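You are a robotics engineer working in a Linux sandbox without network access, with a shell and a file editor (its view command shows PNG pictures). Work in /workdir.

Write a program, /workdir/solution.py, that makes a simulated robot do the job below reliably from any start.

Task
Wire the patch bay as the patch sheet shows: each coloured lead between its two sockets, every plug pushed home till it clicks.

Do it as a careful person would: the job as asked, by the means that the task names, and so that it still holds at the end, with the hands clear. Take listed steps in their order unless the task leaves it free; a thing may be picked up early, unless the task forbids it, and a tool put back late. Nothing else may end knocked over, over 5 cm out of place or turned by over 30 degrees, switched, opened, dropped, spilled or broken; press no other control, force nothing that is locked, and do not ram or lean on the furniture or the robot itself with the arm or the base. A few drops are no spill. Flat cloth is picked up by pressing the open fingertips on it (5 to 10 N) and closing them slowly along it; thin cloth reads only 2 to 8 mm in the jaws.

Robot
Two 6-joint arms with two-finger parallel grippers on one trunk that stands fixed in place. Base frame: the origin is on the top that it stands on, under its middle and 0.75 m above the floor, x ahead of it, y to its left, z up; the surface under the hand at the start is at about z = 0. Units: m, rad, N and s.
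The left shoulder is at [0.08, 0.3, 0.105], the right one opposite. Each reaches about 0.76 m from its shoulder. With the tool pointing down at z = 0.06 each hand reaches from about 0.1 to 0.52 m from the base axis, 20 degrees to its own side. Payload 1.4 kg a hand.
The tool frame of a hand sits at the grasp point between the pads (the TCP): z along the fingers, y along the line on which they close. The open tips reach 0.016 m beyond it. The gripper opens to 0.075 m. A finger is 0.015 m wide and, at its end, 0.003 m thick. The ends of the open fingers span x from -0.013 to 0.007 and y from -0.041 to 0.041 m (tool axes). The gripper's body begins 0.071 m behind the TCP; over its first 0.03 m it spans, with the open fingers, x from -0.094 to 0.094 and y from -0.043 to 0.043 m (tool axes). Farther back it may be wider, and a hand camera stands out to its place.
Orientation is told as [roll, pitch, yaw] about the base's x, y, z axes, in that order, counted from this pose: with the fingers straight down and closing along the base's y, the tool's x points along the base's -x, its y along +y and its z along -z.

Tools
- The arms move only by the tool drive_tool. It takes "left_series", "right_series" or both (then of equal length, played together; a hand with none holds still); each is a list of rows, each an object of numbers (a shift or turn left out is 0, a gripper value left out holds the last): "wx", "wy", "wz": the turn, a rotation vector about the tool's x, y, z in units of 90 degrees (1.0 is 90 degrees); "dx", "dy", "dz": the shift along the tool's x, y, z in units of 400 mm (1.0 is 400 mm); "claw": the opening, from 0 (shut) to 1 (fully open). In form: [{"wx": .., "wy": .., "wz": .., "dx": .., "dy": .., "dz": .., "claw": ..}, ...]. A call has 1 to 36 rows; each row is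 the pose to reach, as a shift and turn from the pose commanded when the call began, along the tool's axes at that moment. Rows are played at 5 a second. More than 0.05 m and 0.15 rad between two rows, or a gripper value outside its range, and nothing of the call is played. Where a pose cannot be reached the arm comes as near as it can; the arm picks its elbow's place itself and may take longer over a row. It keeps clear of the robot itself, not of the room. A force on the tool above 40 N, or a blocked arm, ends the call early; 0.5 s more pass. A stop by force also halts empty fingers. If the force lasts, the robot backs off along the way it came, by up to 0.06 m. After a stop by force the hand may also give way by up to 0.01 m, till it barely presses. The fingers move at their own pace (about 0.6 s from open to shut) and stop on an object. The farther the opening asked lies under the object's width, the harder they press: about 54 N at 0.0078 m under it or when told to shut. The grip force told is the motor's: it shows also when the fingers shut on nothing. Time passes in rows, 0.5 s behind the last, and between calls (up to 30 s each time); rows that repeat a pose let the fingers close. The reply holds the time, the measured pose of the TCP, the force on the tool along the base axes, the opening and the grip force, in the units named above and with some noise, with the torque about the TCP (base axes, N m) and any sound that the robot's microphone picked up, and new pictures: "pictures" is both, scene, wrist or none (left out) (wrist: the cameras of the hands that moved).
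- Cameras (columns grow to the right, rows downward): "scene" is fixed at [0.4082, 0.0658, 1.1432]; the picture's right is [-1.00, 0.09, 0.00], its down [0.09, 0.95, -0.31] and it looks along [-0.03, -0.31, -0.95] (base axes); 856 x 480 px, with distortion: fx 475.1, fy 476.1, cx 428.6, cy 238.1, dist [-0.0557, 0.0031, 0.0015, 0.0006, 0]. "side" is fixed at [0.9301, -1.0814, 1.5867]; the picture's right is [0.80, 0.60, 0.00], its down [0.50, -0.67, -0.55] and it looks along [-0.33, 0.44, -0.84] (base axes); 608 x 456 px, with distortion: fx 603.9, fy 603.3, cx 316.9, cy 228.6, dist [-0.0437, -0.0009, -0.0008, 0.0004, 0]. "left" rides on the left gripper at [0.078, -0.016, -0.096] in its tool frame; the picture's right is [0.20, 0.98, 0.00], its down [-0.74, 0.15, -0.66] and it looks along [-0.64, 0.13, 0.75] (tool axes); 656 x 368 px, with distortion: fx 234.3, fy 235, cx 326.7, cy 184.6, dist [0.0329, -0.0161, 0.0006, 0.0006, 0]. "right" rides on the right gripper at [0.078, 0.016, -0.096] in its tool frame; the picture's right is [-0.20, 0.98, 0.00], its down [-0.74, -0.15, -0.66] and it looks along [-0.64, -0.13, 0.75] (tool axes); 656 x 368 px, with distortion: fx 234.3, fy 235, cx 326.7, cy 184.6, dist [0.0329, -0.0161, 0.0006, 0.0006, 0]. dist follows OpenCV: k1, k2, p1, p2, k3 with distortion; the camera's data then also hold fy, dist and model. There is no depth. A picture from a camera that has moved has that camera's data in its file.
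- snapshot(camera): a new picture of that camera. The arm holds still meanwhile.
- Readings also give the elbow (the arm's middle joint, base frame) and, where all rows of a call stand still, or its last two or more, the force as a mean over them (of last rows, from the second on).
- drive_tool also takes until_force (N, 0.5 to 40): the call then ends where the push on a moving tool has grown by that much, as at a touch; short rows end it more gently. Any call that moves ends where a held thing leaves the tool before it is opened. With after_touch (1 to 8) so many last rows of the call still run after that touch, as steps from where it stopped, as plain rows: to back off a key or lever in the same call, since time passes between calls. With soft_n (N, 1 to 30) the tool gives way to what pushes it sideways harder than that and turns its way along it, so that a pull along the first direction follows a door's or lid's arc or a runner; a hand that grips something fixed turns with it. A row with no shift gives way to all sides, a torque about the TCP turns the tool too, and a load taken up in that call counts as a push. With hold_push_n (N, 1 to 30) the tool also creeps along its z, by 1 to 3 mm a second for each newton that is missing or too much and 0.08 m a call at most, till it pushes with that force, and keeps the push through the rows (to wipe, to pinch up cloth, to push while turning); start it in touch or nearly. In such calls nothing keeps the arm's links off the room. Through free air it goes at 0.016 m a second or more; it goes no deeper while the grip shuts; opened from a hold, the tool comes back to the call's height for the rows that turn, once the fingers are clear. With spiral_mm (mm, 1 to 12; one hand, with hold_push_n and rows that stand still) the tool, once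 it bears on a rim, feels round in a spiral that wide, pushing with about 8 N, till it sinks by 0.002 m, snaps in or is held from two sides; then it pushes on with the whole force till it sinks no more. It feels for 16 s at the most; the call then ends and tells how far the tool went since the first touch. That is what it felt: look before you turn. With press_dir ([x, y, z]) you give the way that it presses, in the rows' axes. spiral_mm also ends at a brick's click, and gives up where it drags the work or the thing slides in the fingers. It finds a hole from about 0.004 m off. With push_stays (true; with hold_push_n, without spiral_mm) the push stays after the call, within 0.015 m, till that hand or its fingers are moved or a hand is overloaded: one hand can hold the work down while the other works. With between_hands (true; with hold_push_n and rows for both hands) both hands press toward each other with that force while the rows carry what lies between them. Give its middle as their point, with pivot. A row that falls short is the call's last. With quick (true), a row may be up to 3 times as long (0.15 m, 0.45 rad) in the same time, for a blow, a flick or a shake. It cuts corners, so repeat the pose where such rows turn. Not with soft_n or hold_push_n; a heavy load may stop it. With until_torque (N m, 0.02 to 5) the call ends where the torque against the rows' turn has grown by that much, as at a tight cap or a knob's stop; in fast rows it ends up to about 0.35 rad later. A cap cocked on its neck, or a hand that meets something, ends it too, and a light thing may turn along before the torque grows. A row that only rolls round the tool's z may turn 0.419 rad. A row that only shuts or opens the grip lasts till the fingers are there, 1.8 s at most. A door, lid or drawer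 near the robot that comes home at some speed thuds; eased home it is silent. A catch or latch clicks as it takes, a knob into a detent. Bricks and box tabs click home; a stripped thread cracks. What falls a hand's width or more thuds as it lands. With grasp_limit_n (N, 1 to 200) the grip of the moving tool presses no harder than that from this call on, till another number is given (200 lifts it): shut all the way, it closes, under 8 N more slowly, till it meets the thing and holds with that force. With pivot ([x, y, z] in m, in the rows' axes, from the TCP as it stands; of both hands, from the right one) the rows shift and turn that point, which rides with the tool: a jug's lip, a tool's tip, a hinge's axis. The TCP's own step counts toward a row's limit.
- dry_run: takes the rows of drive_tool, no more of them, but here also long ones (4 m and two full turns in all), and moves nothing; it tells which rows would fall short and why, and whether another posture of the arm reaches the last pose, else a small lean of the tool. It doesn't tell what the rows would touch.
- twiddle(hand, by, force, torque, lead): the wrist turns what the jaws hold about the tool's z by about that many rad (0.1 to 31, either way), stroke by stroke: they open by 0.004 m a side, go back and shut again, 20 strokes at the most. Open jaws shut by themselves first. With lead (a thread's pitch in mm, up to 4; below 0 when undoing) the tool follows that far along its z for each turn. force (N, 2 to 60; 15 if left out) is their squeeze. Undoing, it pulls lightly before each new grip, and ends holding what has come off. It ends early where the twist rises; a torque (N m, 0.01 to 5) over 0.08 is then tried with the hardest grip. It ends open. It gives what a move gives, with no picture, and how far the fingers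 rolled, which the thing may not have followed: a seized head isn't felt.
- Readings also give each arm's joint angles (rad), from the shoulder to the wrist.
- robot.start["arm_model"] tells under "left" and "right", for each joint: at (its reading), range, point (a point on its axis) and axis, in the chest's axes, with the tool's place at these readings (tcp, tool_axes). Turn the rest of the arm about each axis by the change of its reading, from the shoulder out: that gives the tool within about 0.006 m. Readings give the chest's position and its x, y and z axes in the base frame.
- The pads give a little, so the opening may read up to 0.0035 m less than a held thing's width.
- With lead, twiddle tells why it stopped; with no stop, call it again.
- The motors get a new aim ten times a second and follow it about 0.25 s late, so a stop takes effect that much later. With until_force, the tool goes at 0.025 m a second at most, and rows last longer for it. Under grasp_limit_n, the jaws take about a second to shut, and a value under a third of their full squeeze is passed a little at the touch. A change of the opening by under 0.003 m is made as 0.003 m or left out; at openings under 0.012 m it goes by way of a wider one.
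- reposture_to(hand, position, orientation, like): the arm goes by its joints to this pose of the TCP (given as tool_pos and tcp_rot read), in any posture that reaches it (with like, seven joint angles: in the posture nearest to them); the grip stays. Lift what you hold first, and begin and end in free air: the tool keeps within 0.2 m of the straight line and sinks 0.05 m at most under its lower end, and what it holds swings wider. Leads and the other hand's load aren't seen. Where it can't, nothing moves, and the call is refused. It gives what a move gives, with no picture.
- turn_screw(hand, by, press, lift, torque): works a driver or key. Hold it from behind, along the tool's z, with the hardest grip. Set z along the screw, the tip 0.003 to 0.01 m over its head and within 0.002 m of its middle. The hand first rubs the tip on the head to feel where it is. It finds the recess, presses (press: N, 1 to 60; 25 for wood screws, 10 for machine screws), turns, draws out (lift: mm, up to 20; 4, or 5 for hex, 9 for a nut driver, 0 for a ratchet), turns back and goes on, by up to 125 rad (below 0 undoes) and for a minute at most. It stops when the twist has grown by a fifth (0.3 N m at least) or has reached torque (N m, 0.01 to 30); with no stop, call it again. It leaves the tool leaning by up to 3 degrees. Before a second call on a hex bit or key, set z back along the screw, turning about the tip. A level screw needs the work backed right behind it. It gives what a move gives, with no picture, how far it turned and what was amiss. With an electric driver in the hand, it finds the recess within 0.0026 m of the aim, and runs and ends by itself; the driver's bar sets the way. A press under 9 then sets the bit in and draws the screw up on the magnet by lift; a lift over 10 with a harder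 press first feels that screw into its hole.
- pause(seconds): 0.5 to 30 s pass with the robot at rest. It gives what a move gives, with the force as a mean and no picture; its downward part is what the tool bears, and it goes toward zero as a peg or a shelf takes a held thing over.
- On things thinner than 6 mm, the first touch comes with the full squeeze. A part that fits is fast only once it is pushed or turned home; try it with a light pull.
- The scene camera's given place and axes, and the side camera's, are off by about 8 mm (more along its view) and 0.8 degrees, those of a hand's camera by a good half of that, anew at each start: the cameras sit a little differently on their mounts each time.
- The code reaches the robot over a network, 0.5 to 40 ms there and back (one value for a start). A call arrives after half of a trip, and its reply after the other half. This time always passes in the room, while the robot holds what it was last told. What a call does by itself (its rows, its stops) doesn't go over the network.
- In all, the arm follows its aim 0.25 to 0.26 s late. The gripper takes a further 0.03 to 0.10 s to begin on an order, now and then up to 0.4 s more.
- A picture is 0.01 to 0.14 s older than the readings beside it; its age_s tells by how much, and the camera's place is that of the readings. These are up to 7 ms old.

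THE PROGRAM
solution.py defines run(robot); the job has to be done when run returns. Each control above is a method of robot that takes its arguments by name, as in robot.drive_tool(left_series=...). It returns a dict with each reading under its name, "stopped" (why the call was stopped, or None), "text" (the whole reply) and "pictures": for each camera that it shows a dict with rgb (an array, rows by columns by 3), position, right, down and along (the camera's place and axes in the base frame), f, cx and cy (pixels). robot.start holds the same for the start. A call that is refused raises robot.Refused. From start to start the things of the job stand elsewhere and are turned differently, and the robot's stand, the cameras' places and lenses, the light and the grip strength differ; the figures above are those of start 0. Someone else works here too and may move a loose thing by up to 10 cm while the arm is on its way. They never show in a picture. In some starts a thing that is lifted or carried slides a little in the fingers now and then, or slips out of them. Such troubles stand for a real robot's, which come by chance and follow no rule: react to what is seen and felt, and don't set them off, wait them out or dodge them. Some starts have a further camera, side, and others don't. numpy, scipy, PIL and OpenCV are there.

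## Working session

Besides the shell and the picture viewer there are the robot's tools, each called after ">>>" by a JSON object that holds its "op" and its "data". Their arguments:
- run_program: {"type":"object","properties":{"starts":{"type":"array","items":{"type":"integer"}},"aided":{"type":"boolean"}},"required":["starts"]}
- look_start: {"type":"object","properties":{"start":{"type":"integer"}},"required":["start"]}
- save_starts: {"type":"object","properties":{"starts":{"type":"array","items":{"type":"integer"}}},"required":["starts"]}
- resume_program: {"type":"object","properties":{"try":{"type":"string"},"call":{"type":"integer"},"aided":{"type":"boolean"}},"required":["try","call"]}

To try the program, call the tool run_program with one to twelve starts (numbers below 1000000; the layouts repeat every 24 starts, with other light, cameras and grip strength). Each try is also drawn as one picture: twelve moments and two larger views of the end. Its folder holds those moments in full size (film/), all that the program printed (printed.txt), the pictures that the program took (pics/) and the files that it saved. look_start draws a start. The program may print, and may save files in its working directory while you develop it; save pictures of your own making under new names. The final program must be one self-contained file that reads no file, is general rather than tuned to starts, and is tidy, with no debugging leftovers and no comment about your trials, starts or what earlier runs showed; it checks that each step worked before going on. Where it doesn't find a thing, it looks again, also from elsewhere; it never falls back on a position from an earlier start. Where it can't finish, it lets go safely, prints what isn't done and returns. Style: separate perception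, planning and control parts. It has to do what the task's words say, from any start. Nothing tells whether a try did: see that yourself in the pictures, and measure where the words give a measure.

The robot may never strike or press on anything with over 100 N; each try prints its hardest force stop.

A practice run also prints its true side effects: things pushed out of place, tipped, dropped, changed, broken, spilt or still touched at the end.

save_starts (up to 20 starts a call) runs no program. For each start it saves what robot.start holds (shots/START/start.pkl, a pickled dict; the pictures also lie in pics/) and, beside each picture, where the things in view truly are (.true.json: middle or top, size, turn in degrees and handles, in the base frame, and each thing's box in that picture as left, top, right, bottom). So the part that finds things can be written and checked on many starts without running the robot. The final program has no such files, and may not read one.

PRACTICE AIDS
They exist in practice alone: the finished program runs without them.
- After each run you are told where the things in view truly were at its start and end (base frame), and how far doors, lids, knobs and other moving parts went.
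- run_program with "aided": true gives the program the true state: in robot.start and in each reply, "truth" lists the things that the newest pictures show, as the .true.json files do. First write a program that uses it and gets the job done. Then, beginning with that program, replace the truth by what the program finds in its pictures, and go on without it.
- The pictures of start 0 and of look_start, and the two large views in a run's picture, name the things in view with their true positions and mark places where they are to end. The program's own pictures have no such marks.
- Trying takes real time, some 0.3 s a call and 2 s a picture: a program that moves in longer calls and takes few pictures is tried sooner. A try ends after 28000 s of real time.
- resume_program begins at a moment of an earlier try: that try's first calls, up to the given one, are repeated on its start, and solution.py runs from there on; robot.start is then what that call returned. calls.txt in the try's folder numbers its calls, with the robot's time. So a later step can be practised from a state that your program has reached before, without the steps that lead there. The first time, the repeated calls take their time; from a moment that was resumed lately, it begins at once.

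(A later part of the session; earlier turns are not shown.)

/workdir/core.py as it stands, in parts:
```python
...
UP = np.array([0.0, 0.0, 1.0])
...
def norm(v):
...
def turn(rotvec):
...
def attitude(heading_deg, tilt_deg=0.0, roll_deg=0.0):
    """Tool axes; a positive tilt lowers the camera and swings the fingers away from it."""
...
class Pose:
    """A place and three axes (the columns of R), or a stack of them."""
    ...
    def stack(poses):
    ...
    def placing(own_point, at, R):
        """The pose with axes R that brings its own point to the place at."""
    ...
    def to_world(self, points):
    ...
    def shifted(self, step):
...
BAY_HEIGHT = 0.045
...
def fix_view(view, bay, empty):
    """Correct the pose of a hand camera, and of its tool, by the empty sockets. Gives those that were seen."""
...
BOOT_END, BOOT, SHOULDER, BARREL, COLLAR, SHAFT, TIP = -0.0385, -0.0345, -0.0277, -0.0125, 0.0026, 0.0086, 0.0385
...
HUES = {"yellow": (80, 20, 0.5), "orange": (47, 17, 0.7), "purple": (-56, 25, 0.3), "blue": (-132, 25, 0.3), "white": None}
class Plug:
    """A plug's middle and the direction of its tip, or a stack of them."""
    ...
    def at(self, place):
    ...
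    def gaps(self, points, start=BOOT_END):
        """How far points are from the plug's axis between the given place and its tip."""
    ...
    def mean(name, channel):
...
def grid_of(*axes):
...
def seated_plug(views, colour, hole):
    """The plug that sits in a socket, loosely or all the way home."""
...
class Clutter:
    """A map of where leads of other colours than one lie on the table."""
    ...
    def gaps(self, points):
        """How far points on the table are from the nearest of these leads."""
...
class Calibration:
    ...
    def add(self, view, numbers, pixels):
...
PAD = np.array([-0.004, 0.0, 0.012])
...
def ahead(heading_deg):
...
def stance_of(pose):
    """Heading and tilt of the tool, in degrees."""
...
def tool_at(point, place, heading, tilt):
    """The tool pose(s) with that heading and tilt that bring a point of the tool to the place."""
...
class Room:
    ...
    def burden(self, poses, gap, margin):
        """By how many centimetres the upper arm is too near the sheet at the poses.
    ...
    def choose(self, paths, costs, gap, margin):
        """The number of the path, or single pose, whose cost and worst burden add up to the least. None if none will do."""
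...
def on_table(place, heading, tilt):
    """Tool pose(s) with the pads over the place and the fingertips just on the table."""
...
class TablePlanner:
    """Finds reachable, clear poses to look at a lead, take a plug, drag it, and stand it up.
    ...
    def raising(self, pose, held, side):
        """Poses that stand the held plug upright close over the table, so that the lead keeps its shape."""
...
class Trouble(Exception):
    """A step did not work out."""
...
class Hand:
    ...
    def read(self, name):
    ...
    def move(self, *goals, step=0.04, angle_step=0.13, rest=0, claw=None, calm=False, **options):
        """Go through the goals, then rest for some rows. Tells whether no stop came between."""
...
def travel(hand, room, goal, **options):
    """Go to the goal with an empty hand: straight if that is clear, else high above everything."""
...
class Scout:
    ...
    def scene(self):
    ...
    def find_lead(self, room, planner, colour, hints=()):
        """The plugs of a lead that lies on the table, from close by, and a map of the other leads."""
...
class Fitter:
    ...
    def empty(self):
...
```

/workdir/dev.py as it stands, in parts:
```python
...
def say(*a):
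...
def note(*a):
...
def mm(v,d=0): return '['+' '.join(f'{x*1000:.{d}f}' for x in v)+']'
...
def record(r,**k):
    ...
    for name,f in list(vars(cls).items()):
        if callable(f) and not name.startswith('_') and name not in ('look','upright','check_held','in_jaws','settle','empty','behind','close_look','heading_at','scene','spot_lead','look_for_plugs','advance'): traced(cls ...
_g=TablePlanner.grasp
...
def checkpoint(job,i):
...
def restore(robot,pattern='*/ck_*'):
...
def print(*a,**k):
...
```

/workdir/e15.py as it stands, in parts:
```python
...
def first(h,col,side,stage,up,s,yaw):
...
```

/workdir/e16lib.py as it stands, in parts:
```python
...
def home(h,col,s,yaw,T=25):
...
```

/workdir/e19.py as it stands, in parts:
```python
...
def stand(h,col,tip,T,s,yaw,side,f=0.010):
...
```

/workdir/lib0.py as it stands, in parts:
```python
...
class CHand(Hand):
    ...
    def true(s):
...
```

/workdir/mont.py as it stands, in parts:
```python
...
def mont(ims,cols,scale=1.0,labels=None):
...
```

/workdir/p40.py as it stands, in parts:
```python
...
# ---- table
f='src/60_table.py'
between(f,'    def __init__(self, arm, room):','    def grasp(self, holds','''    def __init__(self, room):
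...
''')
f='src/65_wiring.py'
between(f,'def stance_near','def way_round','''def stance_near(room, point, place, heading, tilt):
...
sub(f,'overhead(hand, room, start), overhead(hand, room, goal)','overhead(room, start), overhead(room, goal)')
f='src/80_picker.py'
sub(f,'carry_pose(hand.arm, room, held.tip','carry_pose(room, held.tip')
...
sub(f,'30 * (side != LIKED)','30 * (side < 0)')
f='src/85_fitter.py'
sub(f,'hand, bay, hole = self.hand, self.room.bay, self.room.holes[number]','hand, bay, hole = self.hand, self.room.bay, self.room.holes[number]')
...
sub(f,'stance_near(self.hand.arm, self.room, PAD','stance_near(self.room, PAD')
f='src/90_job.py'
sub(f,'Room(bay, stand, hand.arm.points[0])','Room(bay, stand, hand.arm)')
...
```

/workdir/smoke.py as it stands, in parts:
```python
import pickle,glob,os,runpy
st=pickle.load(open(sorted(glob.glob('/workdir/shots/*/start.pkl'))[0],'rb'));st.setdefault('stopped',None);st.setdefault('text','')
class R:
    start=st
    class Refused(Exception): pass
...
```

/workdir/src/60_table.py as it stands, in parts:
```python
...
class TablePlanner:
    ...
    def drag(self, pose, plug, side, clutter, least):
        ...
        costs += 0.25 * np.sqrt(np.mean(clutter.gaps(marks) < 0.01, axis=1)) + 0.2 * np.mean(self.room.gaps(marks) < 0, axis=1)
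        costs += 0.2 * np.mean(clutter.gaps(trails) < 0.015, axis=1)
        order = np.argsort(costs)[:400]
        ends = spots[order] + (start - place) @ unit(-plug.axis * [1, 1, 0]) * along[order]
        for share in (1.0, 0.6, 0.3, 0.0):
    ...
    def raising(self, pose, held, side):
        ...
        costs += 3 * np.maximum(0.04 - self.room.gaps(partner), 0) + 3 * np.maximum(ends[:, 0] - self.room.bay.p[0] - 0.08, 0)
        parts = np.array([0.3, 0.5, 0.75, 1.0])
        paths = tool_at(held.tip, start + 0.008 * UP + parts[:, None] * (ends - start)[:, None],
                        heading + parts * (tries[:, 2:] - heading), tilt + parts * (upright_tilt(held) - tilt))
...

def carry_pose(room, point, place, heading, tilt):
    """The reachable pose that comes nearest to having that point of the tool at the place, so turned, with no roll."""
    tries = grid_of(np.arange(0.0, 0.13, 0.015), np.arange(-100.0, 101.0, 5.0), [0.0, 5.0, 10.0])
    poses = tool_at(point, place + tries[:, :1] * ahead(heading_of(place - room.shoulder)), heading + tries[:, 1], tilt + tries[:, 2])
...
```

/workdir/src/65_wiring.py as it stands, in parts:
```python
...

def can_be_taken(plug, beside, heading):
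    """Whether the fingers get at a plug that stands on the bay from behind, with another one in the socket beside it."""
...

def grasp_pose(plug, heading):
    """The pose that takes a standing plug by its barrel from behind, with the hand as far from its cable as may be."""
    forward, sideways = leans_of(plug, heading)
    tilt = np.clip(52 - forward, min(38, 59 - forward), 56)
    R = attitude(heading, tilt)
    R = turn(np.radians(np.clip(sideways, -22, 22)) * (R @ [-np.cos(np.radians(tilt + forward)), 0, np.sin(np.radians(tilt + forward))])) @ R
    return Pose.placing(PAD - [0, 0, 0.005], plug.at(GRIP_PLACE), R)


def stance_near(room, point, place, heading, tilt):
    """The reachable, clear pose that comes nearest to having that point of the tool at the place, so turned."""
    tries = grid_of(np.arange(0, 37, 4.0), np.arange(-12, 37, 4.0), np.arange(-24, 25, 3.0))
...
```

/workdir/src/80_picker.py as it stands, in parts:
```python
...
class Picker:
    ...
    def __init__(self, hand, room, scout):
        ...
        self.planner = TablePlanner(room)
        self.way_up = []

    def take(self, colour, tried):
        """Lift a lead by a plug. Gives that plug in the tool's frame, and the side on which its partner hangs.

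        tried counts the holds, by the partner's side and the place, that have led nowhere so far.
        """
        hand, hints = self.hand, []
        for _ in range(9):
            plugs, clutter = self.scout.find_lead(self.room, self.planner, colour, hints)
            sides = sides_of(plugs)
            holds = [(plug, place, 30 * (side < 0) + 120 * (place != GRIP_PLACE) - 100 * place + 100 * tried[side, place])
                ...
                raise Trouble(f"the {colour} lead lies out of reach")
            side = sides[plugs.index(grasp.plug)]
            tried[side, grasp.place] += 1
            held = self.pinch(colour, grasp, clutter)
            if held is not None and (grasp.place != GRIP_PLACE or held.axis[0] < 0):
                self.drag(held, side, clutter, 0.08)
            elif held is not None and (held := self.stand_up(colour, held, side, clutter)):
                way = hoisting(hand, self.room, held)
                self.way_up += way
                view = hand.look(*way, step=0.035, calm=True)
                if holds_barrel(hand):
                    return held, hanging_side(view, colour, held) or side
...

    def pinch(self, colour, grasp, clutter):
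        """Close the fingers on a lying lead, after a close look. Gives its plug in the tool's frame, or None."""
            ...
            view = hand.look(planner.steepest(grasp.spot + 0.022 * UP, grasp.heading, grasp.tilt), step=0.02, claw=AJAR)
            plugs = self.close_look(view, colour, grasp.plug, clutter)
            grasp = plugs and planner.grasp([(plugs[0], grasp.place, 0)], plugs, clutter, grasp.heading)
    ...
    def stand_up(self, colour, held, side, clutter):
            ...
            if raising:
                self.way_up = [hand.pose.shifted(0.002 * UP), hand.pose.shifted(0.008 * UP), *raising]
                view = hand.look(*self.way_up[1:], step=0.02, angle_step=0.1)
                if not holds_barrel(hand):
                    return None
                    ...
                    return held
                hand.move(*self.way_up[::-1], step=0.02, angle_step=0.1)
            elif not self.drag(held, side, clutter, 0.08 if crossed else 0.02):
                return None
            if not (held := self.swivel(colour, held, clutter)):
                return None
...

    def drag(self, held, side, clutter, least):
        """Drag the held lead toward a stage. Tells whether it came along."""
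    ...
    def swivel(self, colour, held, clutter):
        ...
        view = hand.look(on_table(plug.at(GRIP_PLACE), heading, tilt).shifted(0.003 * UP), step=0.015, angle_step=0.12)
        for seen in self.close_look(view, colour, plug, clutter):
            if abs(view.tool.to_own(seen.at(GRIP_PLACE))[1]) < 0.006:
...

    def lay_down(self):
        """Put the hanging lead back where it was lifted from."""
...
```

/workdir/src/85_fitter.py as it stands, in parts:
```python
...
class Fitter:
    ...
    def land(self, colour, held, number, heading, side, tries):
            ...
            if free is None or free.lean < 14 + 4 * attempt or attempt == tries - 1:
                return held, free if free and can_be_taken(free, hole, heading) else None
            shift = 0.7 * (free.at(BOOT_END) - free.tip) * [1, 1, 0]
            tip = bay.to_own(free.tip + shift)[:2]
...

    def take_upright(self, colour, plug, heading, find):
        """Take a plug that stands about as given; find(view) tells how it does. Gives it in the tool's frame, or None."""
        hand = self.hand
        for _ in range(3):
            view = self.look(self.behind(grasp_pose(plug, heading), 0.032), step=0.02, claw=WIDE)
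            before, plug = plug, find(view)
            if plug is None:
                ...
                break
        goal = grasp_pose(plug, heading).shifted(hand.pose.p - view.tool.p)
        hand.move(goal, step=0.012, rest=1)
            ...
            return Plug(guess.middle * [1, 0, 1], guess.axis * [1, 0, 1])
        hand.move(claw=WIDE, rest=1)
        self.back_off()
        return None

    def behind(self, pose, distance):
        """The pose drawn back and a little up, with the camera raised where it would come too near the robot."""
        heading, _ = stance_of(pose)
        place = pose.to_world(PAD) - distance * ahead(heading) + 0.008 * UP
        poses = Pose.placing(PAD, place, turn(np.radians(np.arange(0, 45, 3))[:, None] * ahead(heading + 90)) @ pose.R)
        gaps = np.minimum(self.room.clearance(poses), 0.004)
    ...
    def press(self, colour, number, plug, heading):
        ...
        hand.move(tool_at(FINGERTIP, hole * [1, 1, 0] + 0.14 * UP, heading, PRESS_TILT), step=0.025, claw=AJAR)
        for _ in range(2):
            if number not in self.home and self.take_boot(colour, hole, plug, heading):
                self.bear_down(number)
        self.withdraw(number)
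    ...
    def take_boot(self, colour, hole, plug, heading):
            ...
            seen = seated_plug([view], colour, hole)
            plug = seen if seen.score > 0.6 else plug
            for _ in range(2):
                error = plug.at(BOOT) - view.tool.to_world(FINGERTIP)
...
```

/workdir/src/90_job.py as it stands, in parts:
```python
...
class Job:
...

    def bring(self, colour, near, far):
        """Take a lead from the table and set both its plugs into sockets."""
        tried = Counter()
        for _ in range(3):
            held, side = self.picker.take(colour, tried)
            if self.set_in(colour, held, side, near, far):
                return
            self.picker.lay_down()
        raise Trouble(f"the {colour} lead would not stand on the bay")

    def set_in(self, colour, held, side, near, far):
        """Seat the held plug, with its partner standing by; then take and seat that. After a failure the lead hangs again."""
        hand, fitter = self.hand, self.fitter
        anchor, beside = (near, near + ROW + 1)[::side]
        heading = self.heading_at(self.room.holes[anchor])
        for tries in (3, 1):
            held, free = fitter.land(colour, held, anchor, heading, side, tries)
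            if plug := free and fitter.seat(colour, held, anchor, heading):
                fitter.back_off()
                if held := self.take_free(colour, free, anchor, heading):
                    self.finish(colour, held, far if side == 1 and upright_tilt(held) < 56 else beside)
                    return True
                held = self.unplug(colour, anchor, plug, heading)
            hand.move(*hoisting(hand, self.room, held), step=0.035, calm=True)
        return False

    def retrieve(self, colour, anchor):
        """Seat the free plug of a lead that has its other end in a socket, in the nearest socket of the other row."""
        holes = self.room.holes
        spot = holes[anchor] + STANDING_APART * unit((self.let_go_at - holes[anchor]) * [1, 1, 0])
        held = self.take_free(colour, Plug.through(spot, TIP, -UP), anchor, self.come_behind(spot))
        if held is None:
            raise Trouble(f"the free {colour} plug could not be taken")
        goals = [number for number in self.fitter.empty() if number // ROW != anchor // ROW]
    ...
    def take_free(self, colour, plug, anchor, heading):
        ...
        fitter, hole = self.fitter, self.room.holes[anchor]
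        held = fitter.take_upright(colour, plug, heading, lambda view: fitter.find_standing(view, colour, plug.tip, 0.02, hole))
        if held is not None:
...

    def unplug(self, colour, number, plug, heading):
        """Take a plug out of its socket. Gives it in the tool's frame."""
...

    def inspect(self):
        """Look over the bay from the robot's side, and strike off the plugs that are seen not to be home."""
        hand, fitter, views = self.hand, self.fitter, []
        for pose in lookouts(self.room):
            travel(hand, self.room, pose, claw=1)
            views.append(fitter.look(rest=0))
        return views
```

View /workdir/v/a.png

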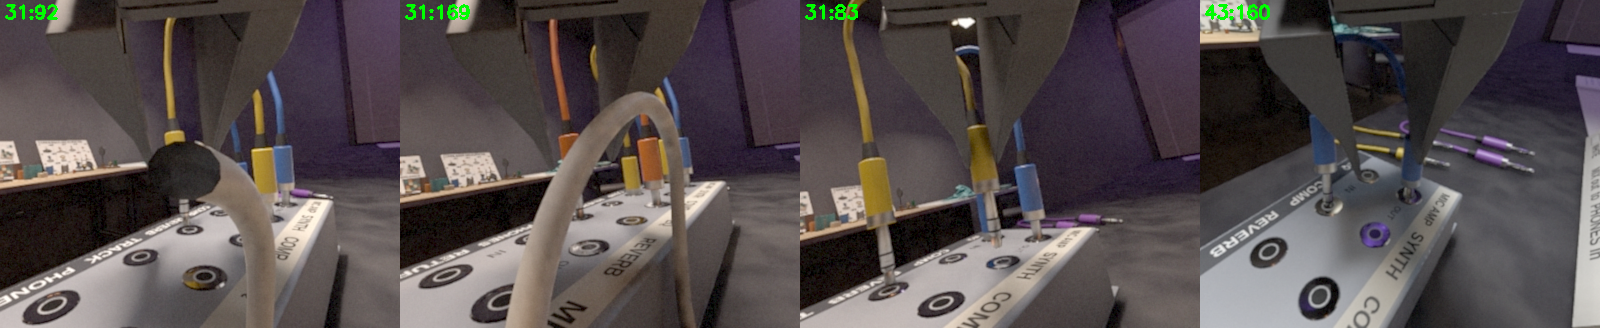

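```bash
cd /workdir && ls shots | tr '\n' ' '; cat > t47.py <<'EOF'
from core import *
import json,glob
for s in range(24):
    F=glob.glob(f'shots/{s}/pics/*scene.true.json') or glob.glob(f'shots/{s}/**/*scene*.true.json',recursive=True)
    if not F: print(s,'none');continue
    T=json.load(open(F[0]));T=T if isinstance(T,list) else T.get('things',T)
    out=[]
    for col in HUES:
        P=[t for t in T if t['name']==col+' jack plug'];L=[t for t in T if t['name']==col+' patch lead']
        for t in P:
            y=np.radians(t['yaw']);ax=np.array([-np.sin(y),np.cos(y),0]);c=np.array(t['centre'])
            if L and (np.array(L[0]['centre'])-c)@ax>0: ax=-ax
            pts=c-ax*np.arange(0,0.15,0.005)[:,None]
            g=np.maximum(abs(pts[:,0]-0.29)-0.045,abs(pts[:,1]+0.29)-0.135)
            if g.min()<0.003: out.append(f"{col[:3]}{(c[:2]*1e3).round().astype(int)} {np.argmax(g<0.003)*5}mm g{g.min()*1e3:.0f} z{L[0]['centre'][2]*1e3 if L else -1:.0f}")
    if out: print(s,out)
EOF
python3 t47.py; grep -n "BAY_HALF\|BAY_FOOT" src/20_bay.py | head -3; python3 tr.py 039_start43 157 163 | cut -c1-200
```

```text
0 1 10 11 12 13 14 15 16 17 18 19 2 20 21 22 23 3 4 5 6 7 8 9 1 ['whi[ 145 -153] 105mm g-38 z5']
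5 ['yel[ 179 -443] 70mm g-18 z5', 'whi[166 -84] 125mm g-8 z4']
7 ['whi[ 171 -209] 75mm g-45 z49', 'whi[ 177 -162] 70mm g-23 z49']
8 ['yel[ 281 -421] 0mm g-9 z4']
12 ['whi[179 -90] 145mm g1 z5']
15 ['whi[ 152 -132] 100mm g-34 z5']
22 ['whi[ 176 -172] 70mm g-3 z4']
6:BAY_HALF = np.array([0.050, 0.1335])
7:BAY_FOOT = 0.014
18:    return np.where((abs(x) < BAY_HALF[0]) & (abs(y) < BAY_HALF[1]), look, 0.0).astype(np.float32)
157 set_in.seat p=[274 -400 79] -44/52/-1 e=[1 -0 3] w=12.7 
158 set_in.seat p=[273 -399 78] -44/51/-1 e=[-0 -0 1] w=24.8 
 seated_plug blue [271 -397 65]/1 1.05 err [-0.1 0.7 -0.4] tip [-0.5 0.6 -0.4] 1deg; T:[271 -398 65]/0 [318 -364 75]/23
 < seat P([270.9 -397.3 64.6] [-0.01 -0. -1. ] 1.05)
159 set_in.back_off p=[255 -378 82] -43/51/-1 e=[1 1 -2] w=24.8 
160 take_free.take_upright p=[281 -371 90] -42/20/-7 e=[-37 -2 -1] w=32.2 
 standing_plugs blue [315 -359 81]/22 0.57 err [-2.2 0.7 4.5] tip [5.9 -9.0 5.9] 19deg; T:[272 -398 65]/2 [317 -360 76]/16
 standing_plugs blue [326 -369 61]/69 0.75 err [9.5 -8.9 -15.4] tip [-10.0 17.2 7.8] 63deg; [321 -364 76]/35 0.58 err [3.7 -3.7 0.0] tip [10.1 -24.0 5.5] 33deg; T:[272 -398 65]/2 [317 -360 76]/16
 < find_standing None
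 < take_upright None
161 unplug.take_upright p=[250 -376 87] -44/52/-0 e=[-1 2 3] w=31.0 
 seated_plug blue [271 -397 65]/0 0.85 err [-0.3 1.1 0.2] tip [-0.6 1.6 0.2] 1deg; T:[271 -398 65]/1 [251 -378 63]/64
162 unplug.take_upright p=[269 -401 77] -43/52/-2 e=[-5 -1 1] w=31.3 
163 unplug.take_upright p=[271 -402 75] -43/52/-3 e=[-7 -4 0] w=31.3 
```

```bash
cd /workdir && cat zp.py | head -40; sed -n 60,104p src/20_bay.py
```

```text
import sys,pickle
from tl import *
from mont import mont
def load(d):
    L={}
    with open(f'/workdir/runs/{d}/log.pkl','rb') as f:
        while True:
            try: r=pickle.load(f)
            except EOFError: break
            L[r['call']]=r
    return L
def pic(r,cam='right'):
    p=dict(r['pictures'][cam]);p['rgb']=cv2.imdecode(p['rgb'],1);return p
def armof(L,k,arm0=None):
    arm=arm0 or Arm(L[0],'right');arm.offsets,arm.mount,arm.shift=L[k]['cal'];return arm
def wview(L,k,arm=None):
    arm=armof(L,k,arm);r=L[k];v=View(pic(r));v.told=v.pose;v.angles=np.array(r['right_joint angles'])[JOINTS]
    v.pose=arm.true_camera(v.angles,v.told);v.tool=v.reckoned=arm.correction(v.angles)@Pose(r['right_tool_pos'],Rotation.from_euler('xyz',r['right_tcp_rot']).as_matrix()@FINGERS_DOWN);return v
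def draw(v,P,im,s=1):
    for p in P:
        eye=v.pose.p-p.middle;n=unit(np.cross(p.axis,eye))
        for a,b,r in ((SHOULDER,SHAFT,BARREL_RADIUS),(SHAFT,TIP,SHAFT_RADIUS)):
            q=v.project(np.array([p.at(a)+r*n,p.at(b)+r*n,p.at(b)-r*n,p.at(a)-r*n]));cv2.polylines(im,[np.round(((q+0.5)*s-0.5)*16).astype(np.int32)],True,(0,255,0),1,cv2.LINE_AA,4)
            pixels.append(view.project(bay.to_world(place)))
    return np.array(numbers, int), np.array(pixels).reshape(-1, 2)


def fit_camera(view, points, pixels, slack, turn_slack):
    """The camera pose near the view's own that brings the points to the pixels, and their errors."""
    scale = np.repeat([slack, turn_slack], 3)

    def errors(step):
        return view.project(points, view.pose.nudged(step * scale)) - pixels
    step = least_squares(lambda s: np.append(errors(s) / 0.3, s), np.zeros(6), loss="soft_l1").x
    return view.pose.nudged(step * scale), norm(errors(step))


def survey_sockets(view, bay):
    """Numbers and pixels of the sockets in a view whose pose may be off by centimetres."""
    seen, score = find_plate(view, bay, 0.04, [-3, 0, 3])
    told = view.pose
    view.pose = bay @ seen.inverse() @ told
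    for reach in (0.008, 0.004, 0.002):
        numbers, pixels = spot_sockets(view, bay, reach)
        if len(numbers) < 4:
            break
        view.pose, errors = fit_camera(view, bay.to_world(SOCKETS[numbers]), pixels, 0.01, 0.05)
        numbers, pixels = numbers[errors < 0.6], pixels[errors < 0.6]
    view.pose = told
    return (numbers, pixels) if score > 0.2 and len(numbers) >= 5 else None


def fix_view(view, bay, empty):
    """Correct the pose of a hand camera, and of its tool, by the empty sockets. Gives those that were seen."""
    reckoned, seen = view.pose, ([], [])
    for reach in (0.007, 0.003):
        numbers, pixels = spot_sockets(view, bay, reach, empty)
        view.pose = reckoned
        while len(numbers):
            pose, errors = fit_camera(view, bay.to_world(SOCKETS[numbers]), pixels, 0.002, 0.005)
            if errors.max() < 0.9 and (len(numbers) > 1 or norm(pose.p - reckoned.p) < 0.0025):
                view.pose, seen = pose, (numbers, pixels)
                break
            numbers, pixels = np.delete(numbers, errors.argmax()), np.delete(pixels, errors.argmax(), axis=0)
    view.tool = view.pose @ reckoned.inverse() @ view.tool
    return seen
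```

```bash
cd /workdir && cat > t48.py <<'EOF'
from t31 import *
ims=[]
for run in sys.argv[1:]:
    job=jobof(run,-1);L=load(run);K=[k for k in sorted(L) if L[k].get('pictures') and 'inspect' in L[k]['tag']]
    V=[]
    for k in K:
        v=wview(L,k,job.hand.arm);n,_=fix_view(v,job.room.bay,job.fitter.empty());V.append(v);ims.append(v.rgb[::-1,::-1,::-1][40:,100:560])
    print(run,len(V))
    for n,col in sorted(job.fitter.filled.items()):
        hole=job.room.holes[n];R=[seated_plug([v],col,hole) for v in V]
        print(f' {n}{col[:2]}',*[f'{p.middle[2]*1e3:.0f}/{p.score:.2f}' for p in R],end=' |')
    print()
cv2.imwrite('v/a.png',mont([(255*(i/255.)**0.6).astype(np.uint8) for i in ims[:3]],3,1,['a']*3))
EOF
python3 t48.py 039_start35 039_start40 039_start41 039_start47 039_start27 039_start30 039_start33
```

```text
039_start35 3
 0ye 55/0.96 54/0.96 54/1.00 | 2bl 54/1.01 55/0.96 55/0.99 | 3or 55/0.95 55/0.88 56/0.92 | 4pu 73/0.55 54/0.94 56/0.93 | 5wh 73/-0.00 54/1.00 57/0.85 | 6bl 55/0.75 54/0.85 54/0.91 | 7ye 54/0.94 55/0.95 54/0.87 | 9or 54/0.89 54/0.64 56/0.88 | 10wh 54/1.02 57/0.69 56/0.86 | 11pu 59/0.68 54/0.94 63/0.60 |
039_start40 3
 0ye 54/1.07 54/1.04 54/1.09 | 2bl 55/0.99 56/1.00 56/1.07 | 3or 56/0.82 55/0.80 55/1.00 | 4pu 74/0.59 54/1.03 56/1.02 | 5wh 73/-0.00 54/0.99 58/0.96 | 6bl 54/0.91 54/0.98 54/1.05 | 7ye 54/1.05 54/1.00 54/0.93 | 9or 54/0.82 55/0.76 55/0.97 | 10wh 54/1.07 54/0.69 55/0.95 | 11pu 62/0.64 54/0.98 57/0.66 |
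039_start41 3
 0ye 54/1.01 54/1.03 55/1.07 | 2bl 54/1.06 55/1.04 55/1.08 | 3or 54/0.96 54/0.91 56/1.02 | 4pu 73/0.51 54/1.05 56/1.03 | 5wh 73/-0.00 55/1.06 57/0.99 | 6bl 55/0.95 54/1.03 54/1.04 | 7ye 54/1.04 54/1.01 55/1.01 | 9or 54/0.76 54/0.78 55/0.93 | 10wh 55/1.07 57/0.67 55/0.93 | 11pu 61/0.68 54/0.96 57/0.69 |
039_start47 3
 0ye 56/1.04 55/1.04 55/1.06 | 2bl 54/0.99 55/0.99 55/0.97 | 3or 54/0.80 54/0.73 55/0.94 | 4pu 73/0.50 54/1.07 55/1.04 | 5wh 73/-0.00 54/1.01 56/0.96 | 6bl 55/0.81 55/0.97 55/1.00 | 7ye 56/1.01 55/1.03 55/0.98 | 9or 54/0.74 56/0.70 54/0.56 | 10wh 54/1.05 56/0.77 54/0.92 | 11pu 56/0.90 54/1.00 56/0.68 |
039_start27 3
 0ye 55/1.02 55/1.04 55/1.06 | 2bl 55/0.90 55/0.94 56/0.99 | 3or 54/0.95 55/0.88 55/0.98 | 4pu 72/0.47 54/1.04 55/1.04 | 5wh 73/-0.00 55/1.00 57/1.00 | 6bl 55/0.95 55/0.99 55/1.03 | 7ye 54/0.98 54/0.94 54/0.74 | 9or 55/0.73 56/0.80 56/0.92 | 10wh 54/1.02 57/0.59 56/0.95 | 11pu 54/0.97 54/0.93 56/0.68 |
039_start30 3
 0ye 54/0.98 55/1.03 54/1.06 | 2bl 54/0.98 54/0.94 54/0.83 | 3or 54/0.91 55/0.91 55/1.01 | 4pu 76/0.54 54/1.04 56/1.03 | 5wh 73/-0.00 55/1.02 57/0.97 | 6bl 54/0.87 54/1.04 54/1.07 | 7ye 54/0.96 55/1.02 55/0.95 | 9or 54/0.79 56/0.71 55/0.96 | 10wh 54/0.98 54/0.54 55/0.94 | 11pu 54/0.87 54/0.94 57/0.67 |
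039_start33 3
 0ye 55/1.00 55/1.00 54/1.04 | 2bl 54/1.00 55/0.98 55/1.01 | 3or 55/0.73 77/0.66 56/0.90 | 4pu 62/0.51 54/0.95 55/0.92 | 5wh 73/-0.00 55/0.94 56/0.93 | 6bl 54/0.88 54/0.95 54/0.99 | 7ye 55/0.99 55/0.99 55/0.92 | 9or 54/0.68 56/0.75 56/0.87 | 10wh 54/1.05 56/0.60 56/0.92 | 11pu 54/1.08 54/0.89 56/0.63 |
```

View /workdir/v/a.png

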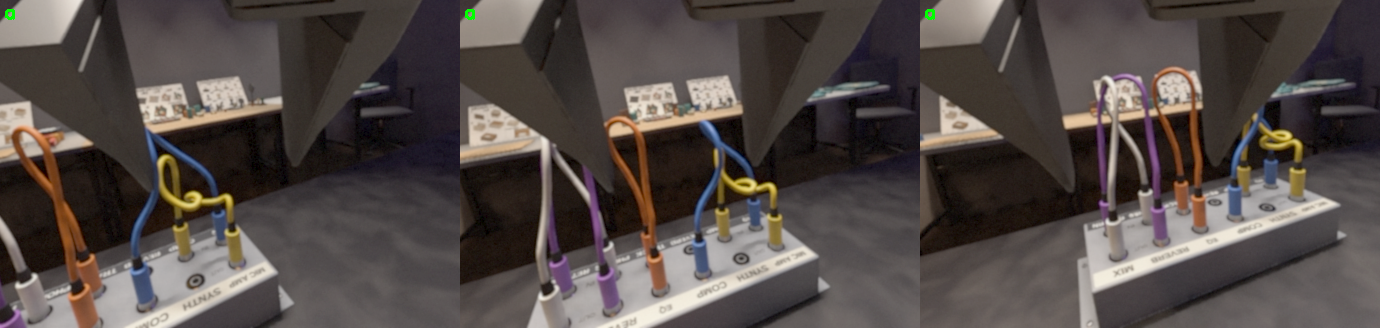

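```bash
cd /workdir && cat runs/039_start*/trace.txt runs/04[01]*/trace.txt | grep -A1 "take_boot t" | grep seated_plug | sed -E 's/.*\[ ?[0-9]+ -[0-9]+ ([0-9]+)\]\/[0-9]+ ([0-9.-]+) err.*/\1 \2/' | awk '{k=$1; if($2>0.8) a[k]++; else b[k]++} END{for(k in a) printf "%s:%d ",k,a[k]; print ""; for(k in b) printf "%s:%d ",k,b[k]}' | tr ' ' '\n' | tr '\n' ' '; echo; for r in 039_start28 039_start26; do grep -m1 -B16 "< press False" runs/$r/trace.txt | sed 's/err .*deg//; s/  */ /g' | cut -c1-130; done; grep -c "< press False" runs/039*/trace.txt | tr '\n' ' '
```

```text
61:1 63:1 64:11 65:10 66:37 67:59 68:7 73:1  65:1 66:2 67:4 
runs/039_start25/trace.txt:0 runs/039_start26/trace.txt:0 runs/039_start27/trace.txt:0 runs/039_start28/trace.txt:0 runs/039_start30/trace.txt:0 runs/039_start31/trace.txt:0 runs/039_start33/trace.txt:0 runs/039_start35/trace.txt:0 runs/039_start40/trace.txt:0 runs/039_start41/trace.txt:0 runs/039_start43/trace.txt:0 runs/039_start47/trace.txt:0 
```

```bash
cd /workdir && cat > p41.py <<'EOF'
from sub import *
f='src/60_table.py'
sub(f,'''        costs += 0.2 * np.mean(clutter.gaps(trails) < 0.015, axis=1)
''','''        costs += 0.2 * np.mean(clutter.gaps(trails) < 0.015, axis=1)
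        costs += 0.5 * np.maximum(side * (spots - place) @ np.cross(plug.axis, UP), 0)
''')
sub(f,'''        parts = np.array([0.3, 0.5, 0.75, 1.0])
''','''        costs += 0.5 * np.maximum((ends - start) @ ahead(heading + 90 * side) - 0.015, 0)
        parts = np.array([0.3, 0.5, 0.75, 1.0])
''')
sub(f,'''

def carry_pose(''','''
    def laying(self, held, side, clutter):
        """Poses that lower the hanging lead on a free part of the table, with its plugs apart, and tip it over there."""
        bay = self.room.bay.p
        spots = grid_of(bay[0] + np.arange(-0.1, 0.011, 0.02), bay[1] + np.arange(-0.38, 0.381, 0.02), [0.0], np.arange(-40, 41, 10.0))
        tips, headings = spots[:, :3], spots[:, 3]
        along, aside = ahead(headings), ahead(headings + 90 * side)
        marks = lead_marks(tips + (TIP - GRIP_PLACE) * along, along, side)
        costs = 0.3 * norm(tips - bay) + 0.001 * abs(headings) + np.sqrt(np.mean(self.room.gaps(marks) < 0.025, axis=1))
        costs += 0.4 * np.sqrt(np.mean(clutter.gaps(marks) < 0.02, axis=1))
        places = np.stack([tips + 0.025 * aside - 0.015 * along] + [tips] * 4, axis=1) + np.outer([0.11, 0.018, 0.012, 0.01, 0.01], UP)
        paths = tool_at(held.tip, places, headings[:, None], upright_tilt(held) - np.array([0, 0, 25, 50, 68]))
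        best = self.room.choose(paths, costs / 0.06, 0.005, 0.03)
        return None if best is None else list(paths[best])


def carry_pose(''')
f='src/65_wiring.py'
between(f,'def can_be_taken','def stance_near','''def grasp_pose(plug, heading):
    """The pose that takes a standing plug by its barrel from behind, with the hand as far from its cable as may be."""
    forward, sideways = leans_of(plug, heading)
    tilt = np.clip(52 - forward, min(38, 59 - forward), 56)
    roll = np.sign(sideways) * np.clip(abs(sideways) - 12, 0, 22)
    R = attitude(heading, tilt)
    R = turn(np.radians(roll) * (R @ [-np.cos(np.radians(tilt + forward)), 0, np.sin(np.radians(tilt + forward))])) @ R
    return Pose.placing(PAD - [0, 0, 0.005], plug.at(GRIP_PLACE), R)


''')
f='src/80_picker.py'
sub(f,'''        self.way_up = []

    def take(self, colour, tried):
        """Lift a lead by a plug. Gives that plug in the tool's frame, and the side on which its partner hangs.

        tried counts the holds, by the partner's side and the place, that have led nowhere so far.
        """
        hand, hints = self.hand, []
        for _ in range(9):
            plugs, clutter = self.scout.find_lead(self.room, self.planner, colour, hints)
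''','''        self.clutter = None

    def take(self, colour, tried, hints):
        """Lift a lead by a plug. Gives that plug in the tool's frame, and the side on which its partner hangs.

        tried counts the holds, by the partner's side and the place, that have led nowhere so far; hints are places to look first.
        """
        hand = self.hand
        for _ in range(9):
            plugs, self.clutter = self.scout.find_lead(self.room, self.planner, colour, hints)
''')
s=open(f).read()
a=s.index('            sides = sides_of(plugs)');head,body=s[:a],s[a:]
body=body.replace(', clutter):','):').replace('grasp, clutter)','grasp)').replace('side, clutter, 0.08','side, 0.08').replace('side, clutter))','side))')
body=body.replace('def drag(self, held, side, clutter, least)','def drag(self, held, side, least)').replace('grasp.plug, clutter)','grasp.plug)').replace('held, clutter))','held))').replace('colour, plug, clutter)','colour, plug)')
import re
body=re.sub(r'(?<![.\w])clutter','self.clutter',body)
open(f,'w').write(head+body)
sub(f,'''                way = hoisting(hand, self.room, held)
                self.way_up += way
                view = hand.look(*way, step=0.035, calm=True)
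''','''                view = hand.look(*hoisting(hand, self.room, held), step=0.035, calm=True)
''')
sub(f,'''                self.way_up = [hand.pose.shifted(0.002 * UP), hand.pose.shifted(0.008 * UP), *raising]
                view = hand.look(*self.way_up[1:], step=0.02, angle_step=0.1)
''','''                way = [hand.pose.shifted(0.002 * UP), hand.pose.shifted(0.008 * UP), *raising]
                view = hand.look(*way[1:], step=0.02, angle_step=0.1)
''')
sub(f,'hand.move(*self.way_up[::-1], step=0.02','hand.move(*way[::-1], step=0.02')
between(f,'    def lay_down(self):',None,'''    def lay_down(self, held, side):
        """Put the hanging lead back on the table. Gives the place of its plug."""
        hand, way = self.hand, self.planner.laying(held, side, self.clutter)
        if way is None:
            raise Trouble("there is no room on the table to lay a lead down")
        place = way[0].to_world(held.tip) * [1, 1, 0]
        hand.move(*(carry_pose(self.room, held.tip, place + height * UP, *stance_of(way[0])) for height in (CARRY_HEIGHT, 0.24, 0.17)),
                  step=0.03, calm=True)
        hand.move(*way, step=0.02, angle_step=0.1)
        self.let_go()
        return way[-1].to_world(PAD) * [1, 1, 0]


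''')
f='src/85_fitter.py'
sub(f,'''                return held, free if free and can_be_taken(free, hole, heading) else None
''','''                return held, free
''')
sub(f,'''    def take_upright(self, colour, plug, heading, find):
        """Take a plug that stands about as given; find(view) tells how it does. Gives it in the tool's frame, or None."""
        hand = self.hand
        for _ in range(3):
            view = self.look(self.behind(grasp_pose(plug, heading), 0.032), step=0.02, claw=WIDE)
''','''    def take_upright(self, plug, heading, find, claw, again):
        """Take a plug that stands about as given; find(view) tells how it does. Gives it in the tool's frame, or None.

        When it is tried again, the camera looks from higher up and the fingers go in farther.
        """
        hand = self.hand
        for _ in range(3):
            view = self.look(self.behind(grasp_pose(plug, heading), 0.032 + 0.01 * again, 15 * again), step=0.02, claw=claw)
''')
sub(f,'goal = grasp_pose(plug, heading).shifted(hand.pose.p - view.tool.p)','goal = grasp_pose(plug, heading).shifted(hand.pose.p - view.tool.p + 0.004 * again * ahead(heading))')
sub(f,'''        hand.move(claw=WIDE, rest=1)
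        self.back_off()
        return None

    def behind(self, pose, distance):
        """The pose drawn back and a little up, with the camera raised where it would come too near the robot."""
''','''        hand.move(claw=claw, rest=1)
        self.back_off()
        return None

    def behind(self, pose, distance, nod=0):
        """The pose drawn back and a little up, with the camera raised by nod degrees, or more where it is too near the robot."""
''')
sub(f,'np.arange(0, 45, 3)','np.arange(nod, 45, 3)')
sub(f,'''            plug = seen if seen.score > 0.6 else plug
''','''            if seen.score > 0.85 and is_home(seen):
                return False
            plug = seen if seen.score > 0.6 else plug
''') if 0 else None
f='src/90_job.py'
between(f,'    def bring(self, colour','    def retrieve','''    def bring(self, colour, near, far):
        """Take a lead from the table and set both its plugs into sockets."""
        tried, hints = Counter(), []
        for most_lean in (21, 25, 45):
            held, side = self.picker.take(colour, tried, hints)
            anchor, beside = (near, near + ROW + 1)[::side]
            held, anchored = self.set_in(colour, held, side, anchor, most_lean)
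            if anchored:
                return self.finish(colour, held, far if side == 1 and upright_tilt(held) < 56 else beside)
            hints = [self.picker.lay_down(held, side)]
        raise Trouble(f"the {colour} lead would not stand on the bay")

    def set_in(self, colour, held, side, anchor, most_lean):
        """Seat the held plug with its partner standing by, and take that. After a failure the lead hangs again.

        Gives the plug that is then in the jaws, and whether it worked.
        """
        hand, fitter, hole = self.hand, self.fitter, self.room.holes[anchor]
        heading = self.heading_at(hole)
        for tries in (3, 2):
            held, free = fitter.land(colour, held, anchor, heading, side, tries)
            stands = free and free.lean < most_lean and norm((free.at(GRIP_PLACE) - hole)[:2]) > 0.03
            if plug := stands and fitter.seat(colour, held, anchor, heading):
                fitter.back_off()
                if taken := self.take_free(colour, free, anchor, heading):
                    return taken, True
                held = self.unplug(colour, anchor, plug, heading)
            hand.move(*hoisting(hand, self.room, held), step=0.035, calm=True)
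            if free and not stands:
                break
        return held, False

''')
between(f,'''        held = fitter.take_upright(colour, plug, heading, lambda view: fitter.find_standing''','    def unplug','''        for again, claw in enumerate((0.54, 0.78)):
            held = fitter.take_upright(plug, heading, lambda view: fitter.find_standing(view, colour, plug.tip, 0.02, hole), claw, again)
            if held is not None:
                fitter.draw_out(colour, held)
                return held
        return None

''')
sub(f,'''        for _ in range(2):
            held = fitter.take_upright(colour, plug, heading, lambda view: seated_plug([view], colour, hole))
''','''        for again in range(2):
            held = fitter.take_upright(plug, heading, lambda view: seated_plug([view], colour, hole), WIDE, again)
''')
between(f,'    def inspect(self):',None,'''    def inspect(self):
        """Look over the bay from the robot's side, and note which plugs are plainly home and which are plainly not."""
        hand, fitter, views = self.hand, self.fitter, []
        for pose in lookouts(self.room):
            travel(hand, self.room, pose, claw=1)
            views.append(fitter.look(rest=0))
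        for number, colour in fitter.filled.items():
            plug = max((seated_plug([view], colour, self.room.holes[number]) for view in views), key=lambda plug: plug.score)
            proud = plug.at(SHAFT)[2] - BAY_HEIGHT
            if plug.score > 0.8 and proud < 0.004:
                fitter.home.add(number)
            elif plug.score < 0.55 or plug.score > 0.8 and proud > 0.008:
                fitter.home.discard(number)

    def unfinished(self):
        """The colours whose plugs aren't both home in their sockets."""
        fitter = self.fitter
        return [colour for colour, sockets in self.wiring.items()
                if not all(fitter.filled.get(number) == colour and number in fitter.home for number in sockets)]

    def work(self):
        """Wire the bay and look it over; go on once more where that shows something left to do."""
        for _ in range(2):
            while self.advance():
                pass
            self.inspect()
            if not self.unfinished():
                break
            self.setbacks.clear()
            self.left_out.clear()


def run(robot):
    job = Job(robot)
    try:
        job.survey()
    except (Trouble, robot.Refused) as trouble:
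        print(f"Not done: nothing is wired, because {trouble}.")
        return
    try:
        job.work()
    except (Trouble, robot.Refused) as trouble:
        print(f"Stopped: {trouble}.")
        job.hand.move(claw=WIDE, rest=1)
    left = job.unfinished()
    print(f"Not done: the leads that aren't home are {', '.join(left)}." if left else "Done: every plug is home in its socket.")
''')
EOF
python3 p41.py && sed -n 24,120p src/80_picker.py | grep -n "clutter" ; cat > e24.py <<'EOF'
def main(robot):
    if robot.start['clock']>0: job,i=restore(robot);JOB[0]=job
    else:
        job=JOB[0]=Job(robot);record(robot.start);job.survey();i=0
        say('bay',mm(job.room.bay.p,1),'sheet corner',mm(job.room.stand.to_world([0,0.17,0])),job.wiring)
    adv=Job.advance;I=[i]
    def advance(job):
        job.hand.move();checkpoint(job,I[0]);I[0]+=1;step=next_step(job.wiring,job.fitter.filled,job.fitter.home,job.left_out)
        if I[0]>LAST: raise KeyboardInterrupt
        r=adv(job)
        if step: note(step[0][0]+step[1][:2],f"{job.hand.reply['clock']:.0f}")
        return r
    Job.advance=advance
    try: job.work()
    except KeyboardInterrupt: pass
    note('left',job.unfinished())
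LAST=30
EOF
sed -i "s/'spot_lead','look_for_plugs','advance')/'spot_lead','look_for_plugs','advance','work','unfinished')/" dev.py; python3 build.py dev.py e24.py;  timeout 500 python3 smoke.py | tail -3
```

```text
5:        self.clutter = None
14:            plugs, self.clutter = self.scout.find_lead(self.room, self.planner, colour, hints)
18:            grasp = self.planner.grasp(holds, plugs, self.clutter)
43:            grasp = plugs and planner.grasp([(plugs[0], grasp.place, 0)], plugs, self.clutter, grasp.heading)
77:        self.clutter.update(view, plugs, 0.25)
85:            crossed = attempt < 2 and self.clutter.gaps(lead_marks(plug.at(GRIP_PLACE), -plug.axis, side))[6:].min() < 0.002
undefined: []
TROUBLE 11 the sockets could not be made out
cpu 2
```

```bash
cd /workdir && python3 - <<'EOF'
from sub import *
sub('src/90_job.py','''            self.setbacks.clear()
            self.left_out.clear()
''','')
EOF
python3 build.py dev.py e24.py; cat > t49.py <<'EOF'
from t31 import *
import time
for run in ('039_start31','039_start25','039_start43'):
    job=jobof(run);room=job.room;t=time.process_time();P=TablePlanner(room);t1=time.process_time()
    held=Plug([0.007,0,0.019],[0.8,0,0.6]);cl=Clutter('white',room.bay.p+[0,0.06,0])
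    for side in (1,-1):
        way=P.laying(held,side,cl);print(run,len(P.stages),round(t1-t,1),round(time.process_time()-t1,1),[(w.to_world(held.tip)*1e3).round().astype(int).tolist() for w in way[:2]],np.round(stance_of(way[-1])))
    pose=on_table(np.array([0.16,-0.15,0]),30.,-34.);t=time.process_time();r=P.raising(pose,held,1);print(' raise',r[-1].to_world(held.tip).round(3),np.round(stance_of(r[-1])),room.burden(Pose.stack(r),0,0).round(1),round(time.process_time()-t,1))
    t=time.process_time();print(' carry',np.round(stance_of(carry_pose(room,held.tip,np.array([0.16,-0.16,0.335]),30.,53.))),round(time.process_time()-t,1))
EOF
python3 t49.py
```

```text
undefined: []
039_start31 923 0.5 0.1 [[275, -86, 110], [290, -111, 18]] [  0. -15.]
039_start31 923 0.5 0.1 [[275, -496, 110], [290, -471, 18]] [  0. -15.]
 raise [ 0.155 -0.156  0.03 ] [ 0. 53.] [0. 0. 0. 0.] 0.0
 carry [55. 58.] 0.0
039_start25 1041 0.4 0.0 [[275, -87, 110], [290, -112, 18]] [  0. -15.]
039_start25 1041 0.4 0.1 [[275, -97, 110], [290, -72, 18]] [  0. -15.]
 raise [ 0.235 -0.116  0.03 ] [ 0. 53.] [0.  0.  0.2 0. ] 0.2
 carry [65. 63.] 0.0
039_start43 864 0.4 0.0 [[275, -85, 110], [290, -110, 18]] [  0. -15.]
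039_start43 864 0.4 0.1 [[275, -95, 110], [290, -70, 18]] [  0. -15.]
 raise [ 0.195 -0.136  0.03 ] [ 0. 53.] [0. 0. 0. 0.] 0.1
 carry [60. 63.] 0.0
```

```bash
cd /workdir && python3 - <<'EOF'
from sub import *
sub('src/60_table.py','''        marks = lead_marks(tips + (TIP - GRIP_PLACE) * along, along, side)
        costs = 0.3 * norm(tips - bay) + 0.001 * abs(headings) + np.sqrt(np.mean(self.room.gaps(marks) < 0.025, axis=1))
        costs += 0.4 * np.sqrt(np.mean(clutter.gaps(marks) < 0.02, axis=1))
''','''        grips = tips + (TIP - GRIP_PLACE) * along
        marks = lead_marks(grips, along, side)
        costs = 0.2 * norm(tips - bay) + norm(np.column_stack([grips, headings / 500])[:, None] - self.stages * [1, 1, 1, 1 / 500]).min(axis=1)
        costs += np.sqrt(np.mean(self.room.gaps(marks) < 0.035, axis=1)) + 0.4 * np.sqrt(np.mean(clutter.gaps(marks) < 0.02, axis=1))
''')
sub('src/60_table.py','np.arange(-0.1, 0.011, 0.02)','np.arange(-0.14, 0.011, 0.02)')
EOF
python3 build.py dev.py e24.py; python3 t49.py | grep start; timeout 500 python3 smoke.py | tail -3
```

```text
undefined: []
039_start31 923 0.5 0.3 [[127, -113, 110], [150, -131, 18]] [ 20. -15.]
039_start31 923 0.5 0.5 [[264, -540, 110], [270, -511, 18]] [ 20. -15.]
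039_start25 1041 0.3 0.2 [[284, -24, 110], [290, -52, 18]] [-20. -15.]
039_start25 1041 0.3 0.5 [[275, -97, 110], [290, -72, 18]] [  0. -15.]
039_start43 864 0.4 0.3 [[267, -511, 110], [290, -530, 18]] [ 20. -15.]
039_start43 864 0.4 0.5 [[284, -558, 110], [290, -530, 18]] [ 20. -15.]
TROUBLE 11 the sockets could not be made out
cpu 2
```

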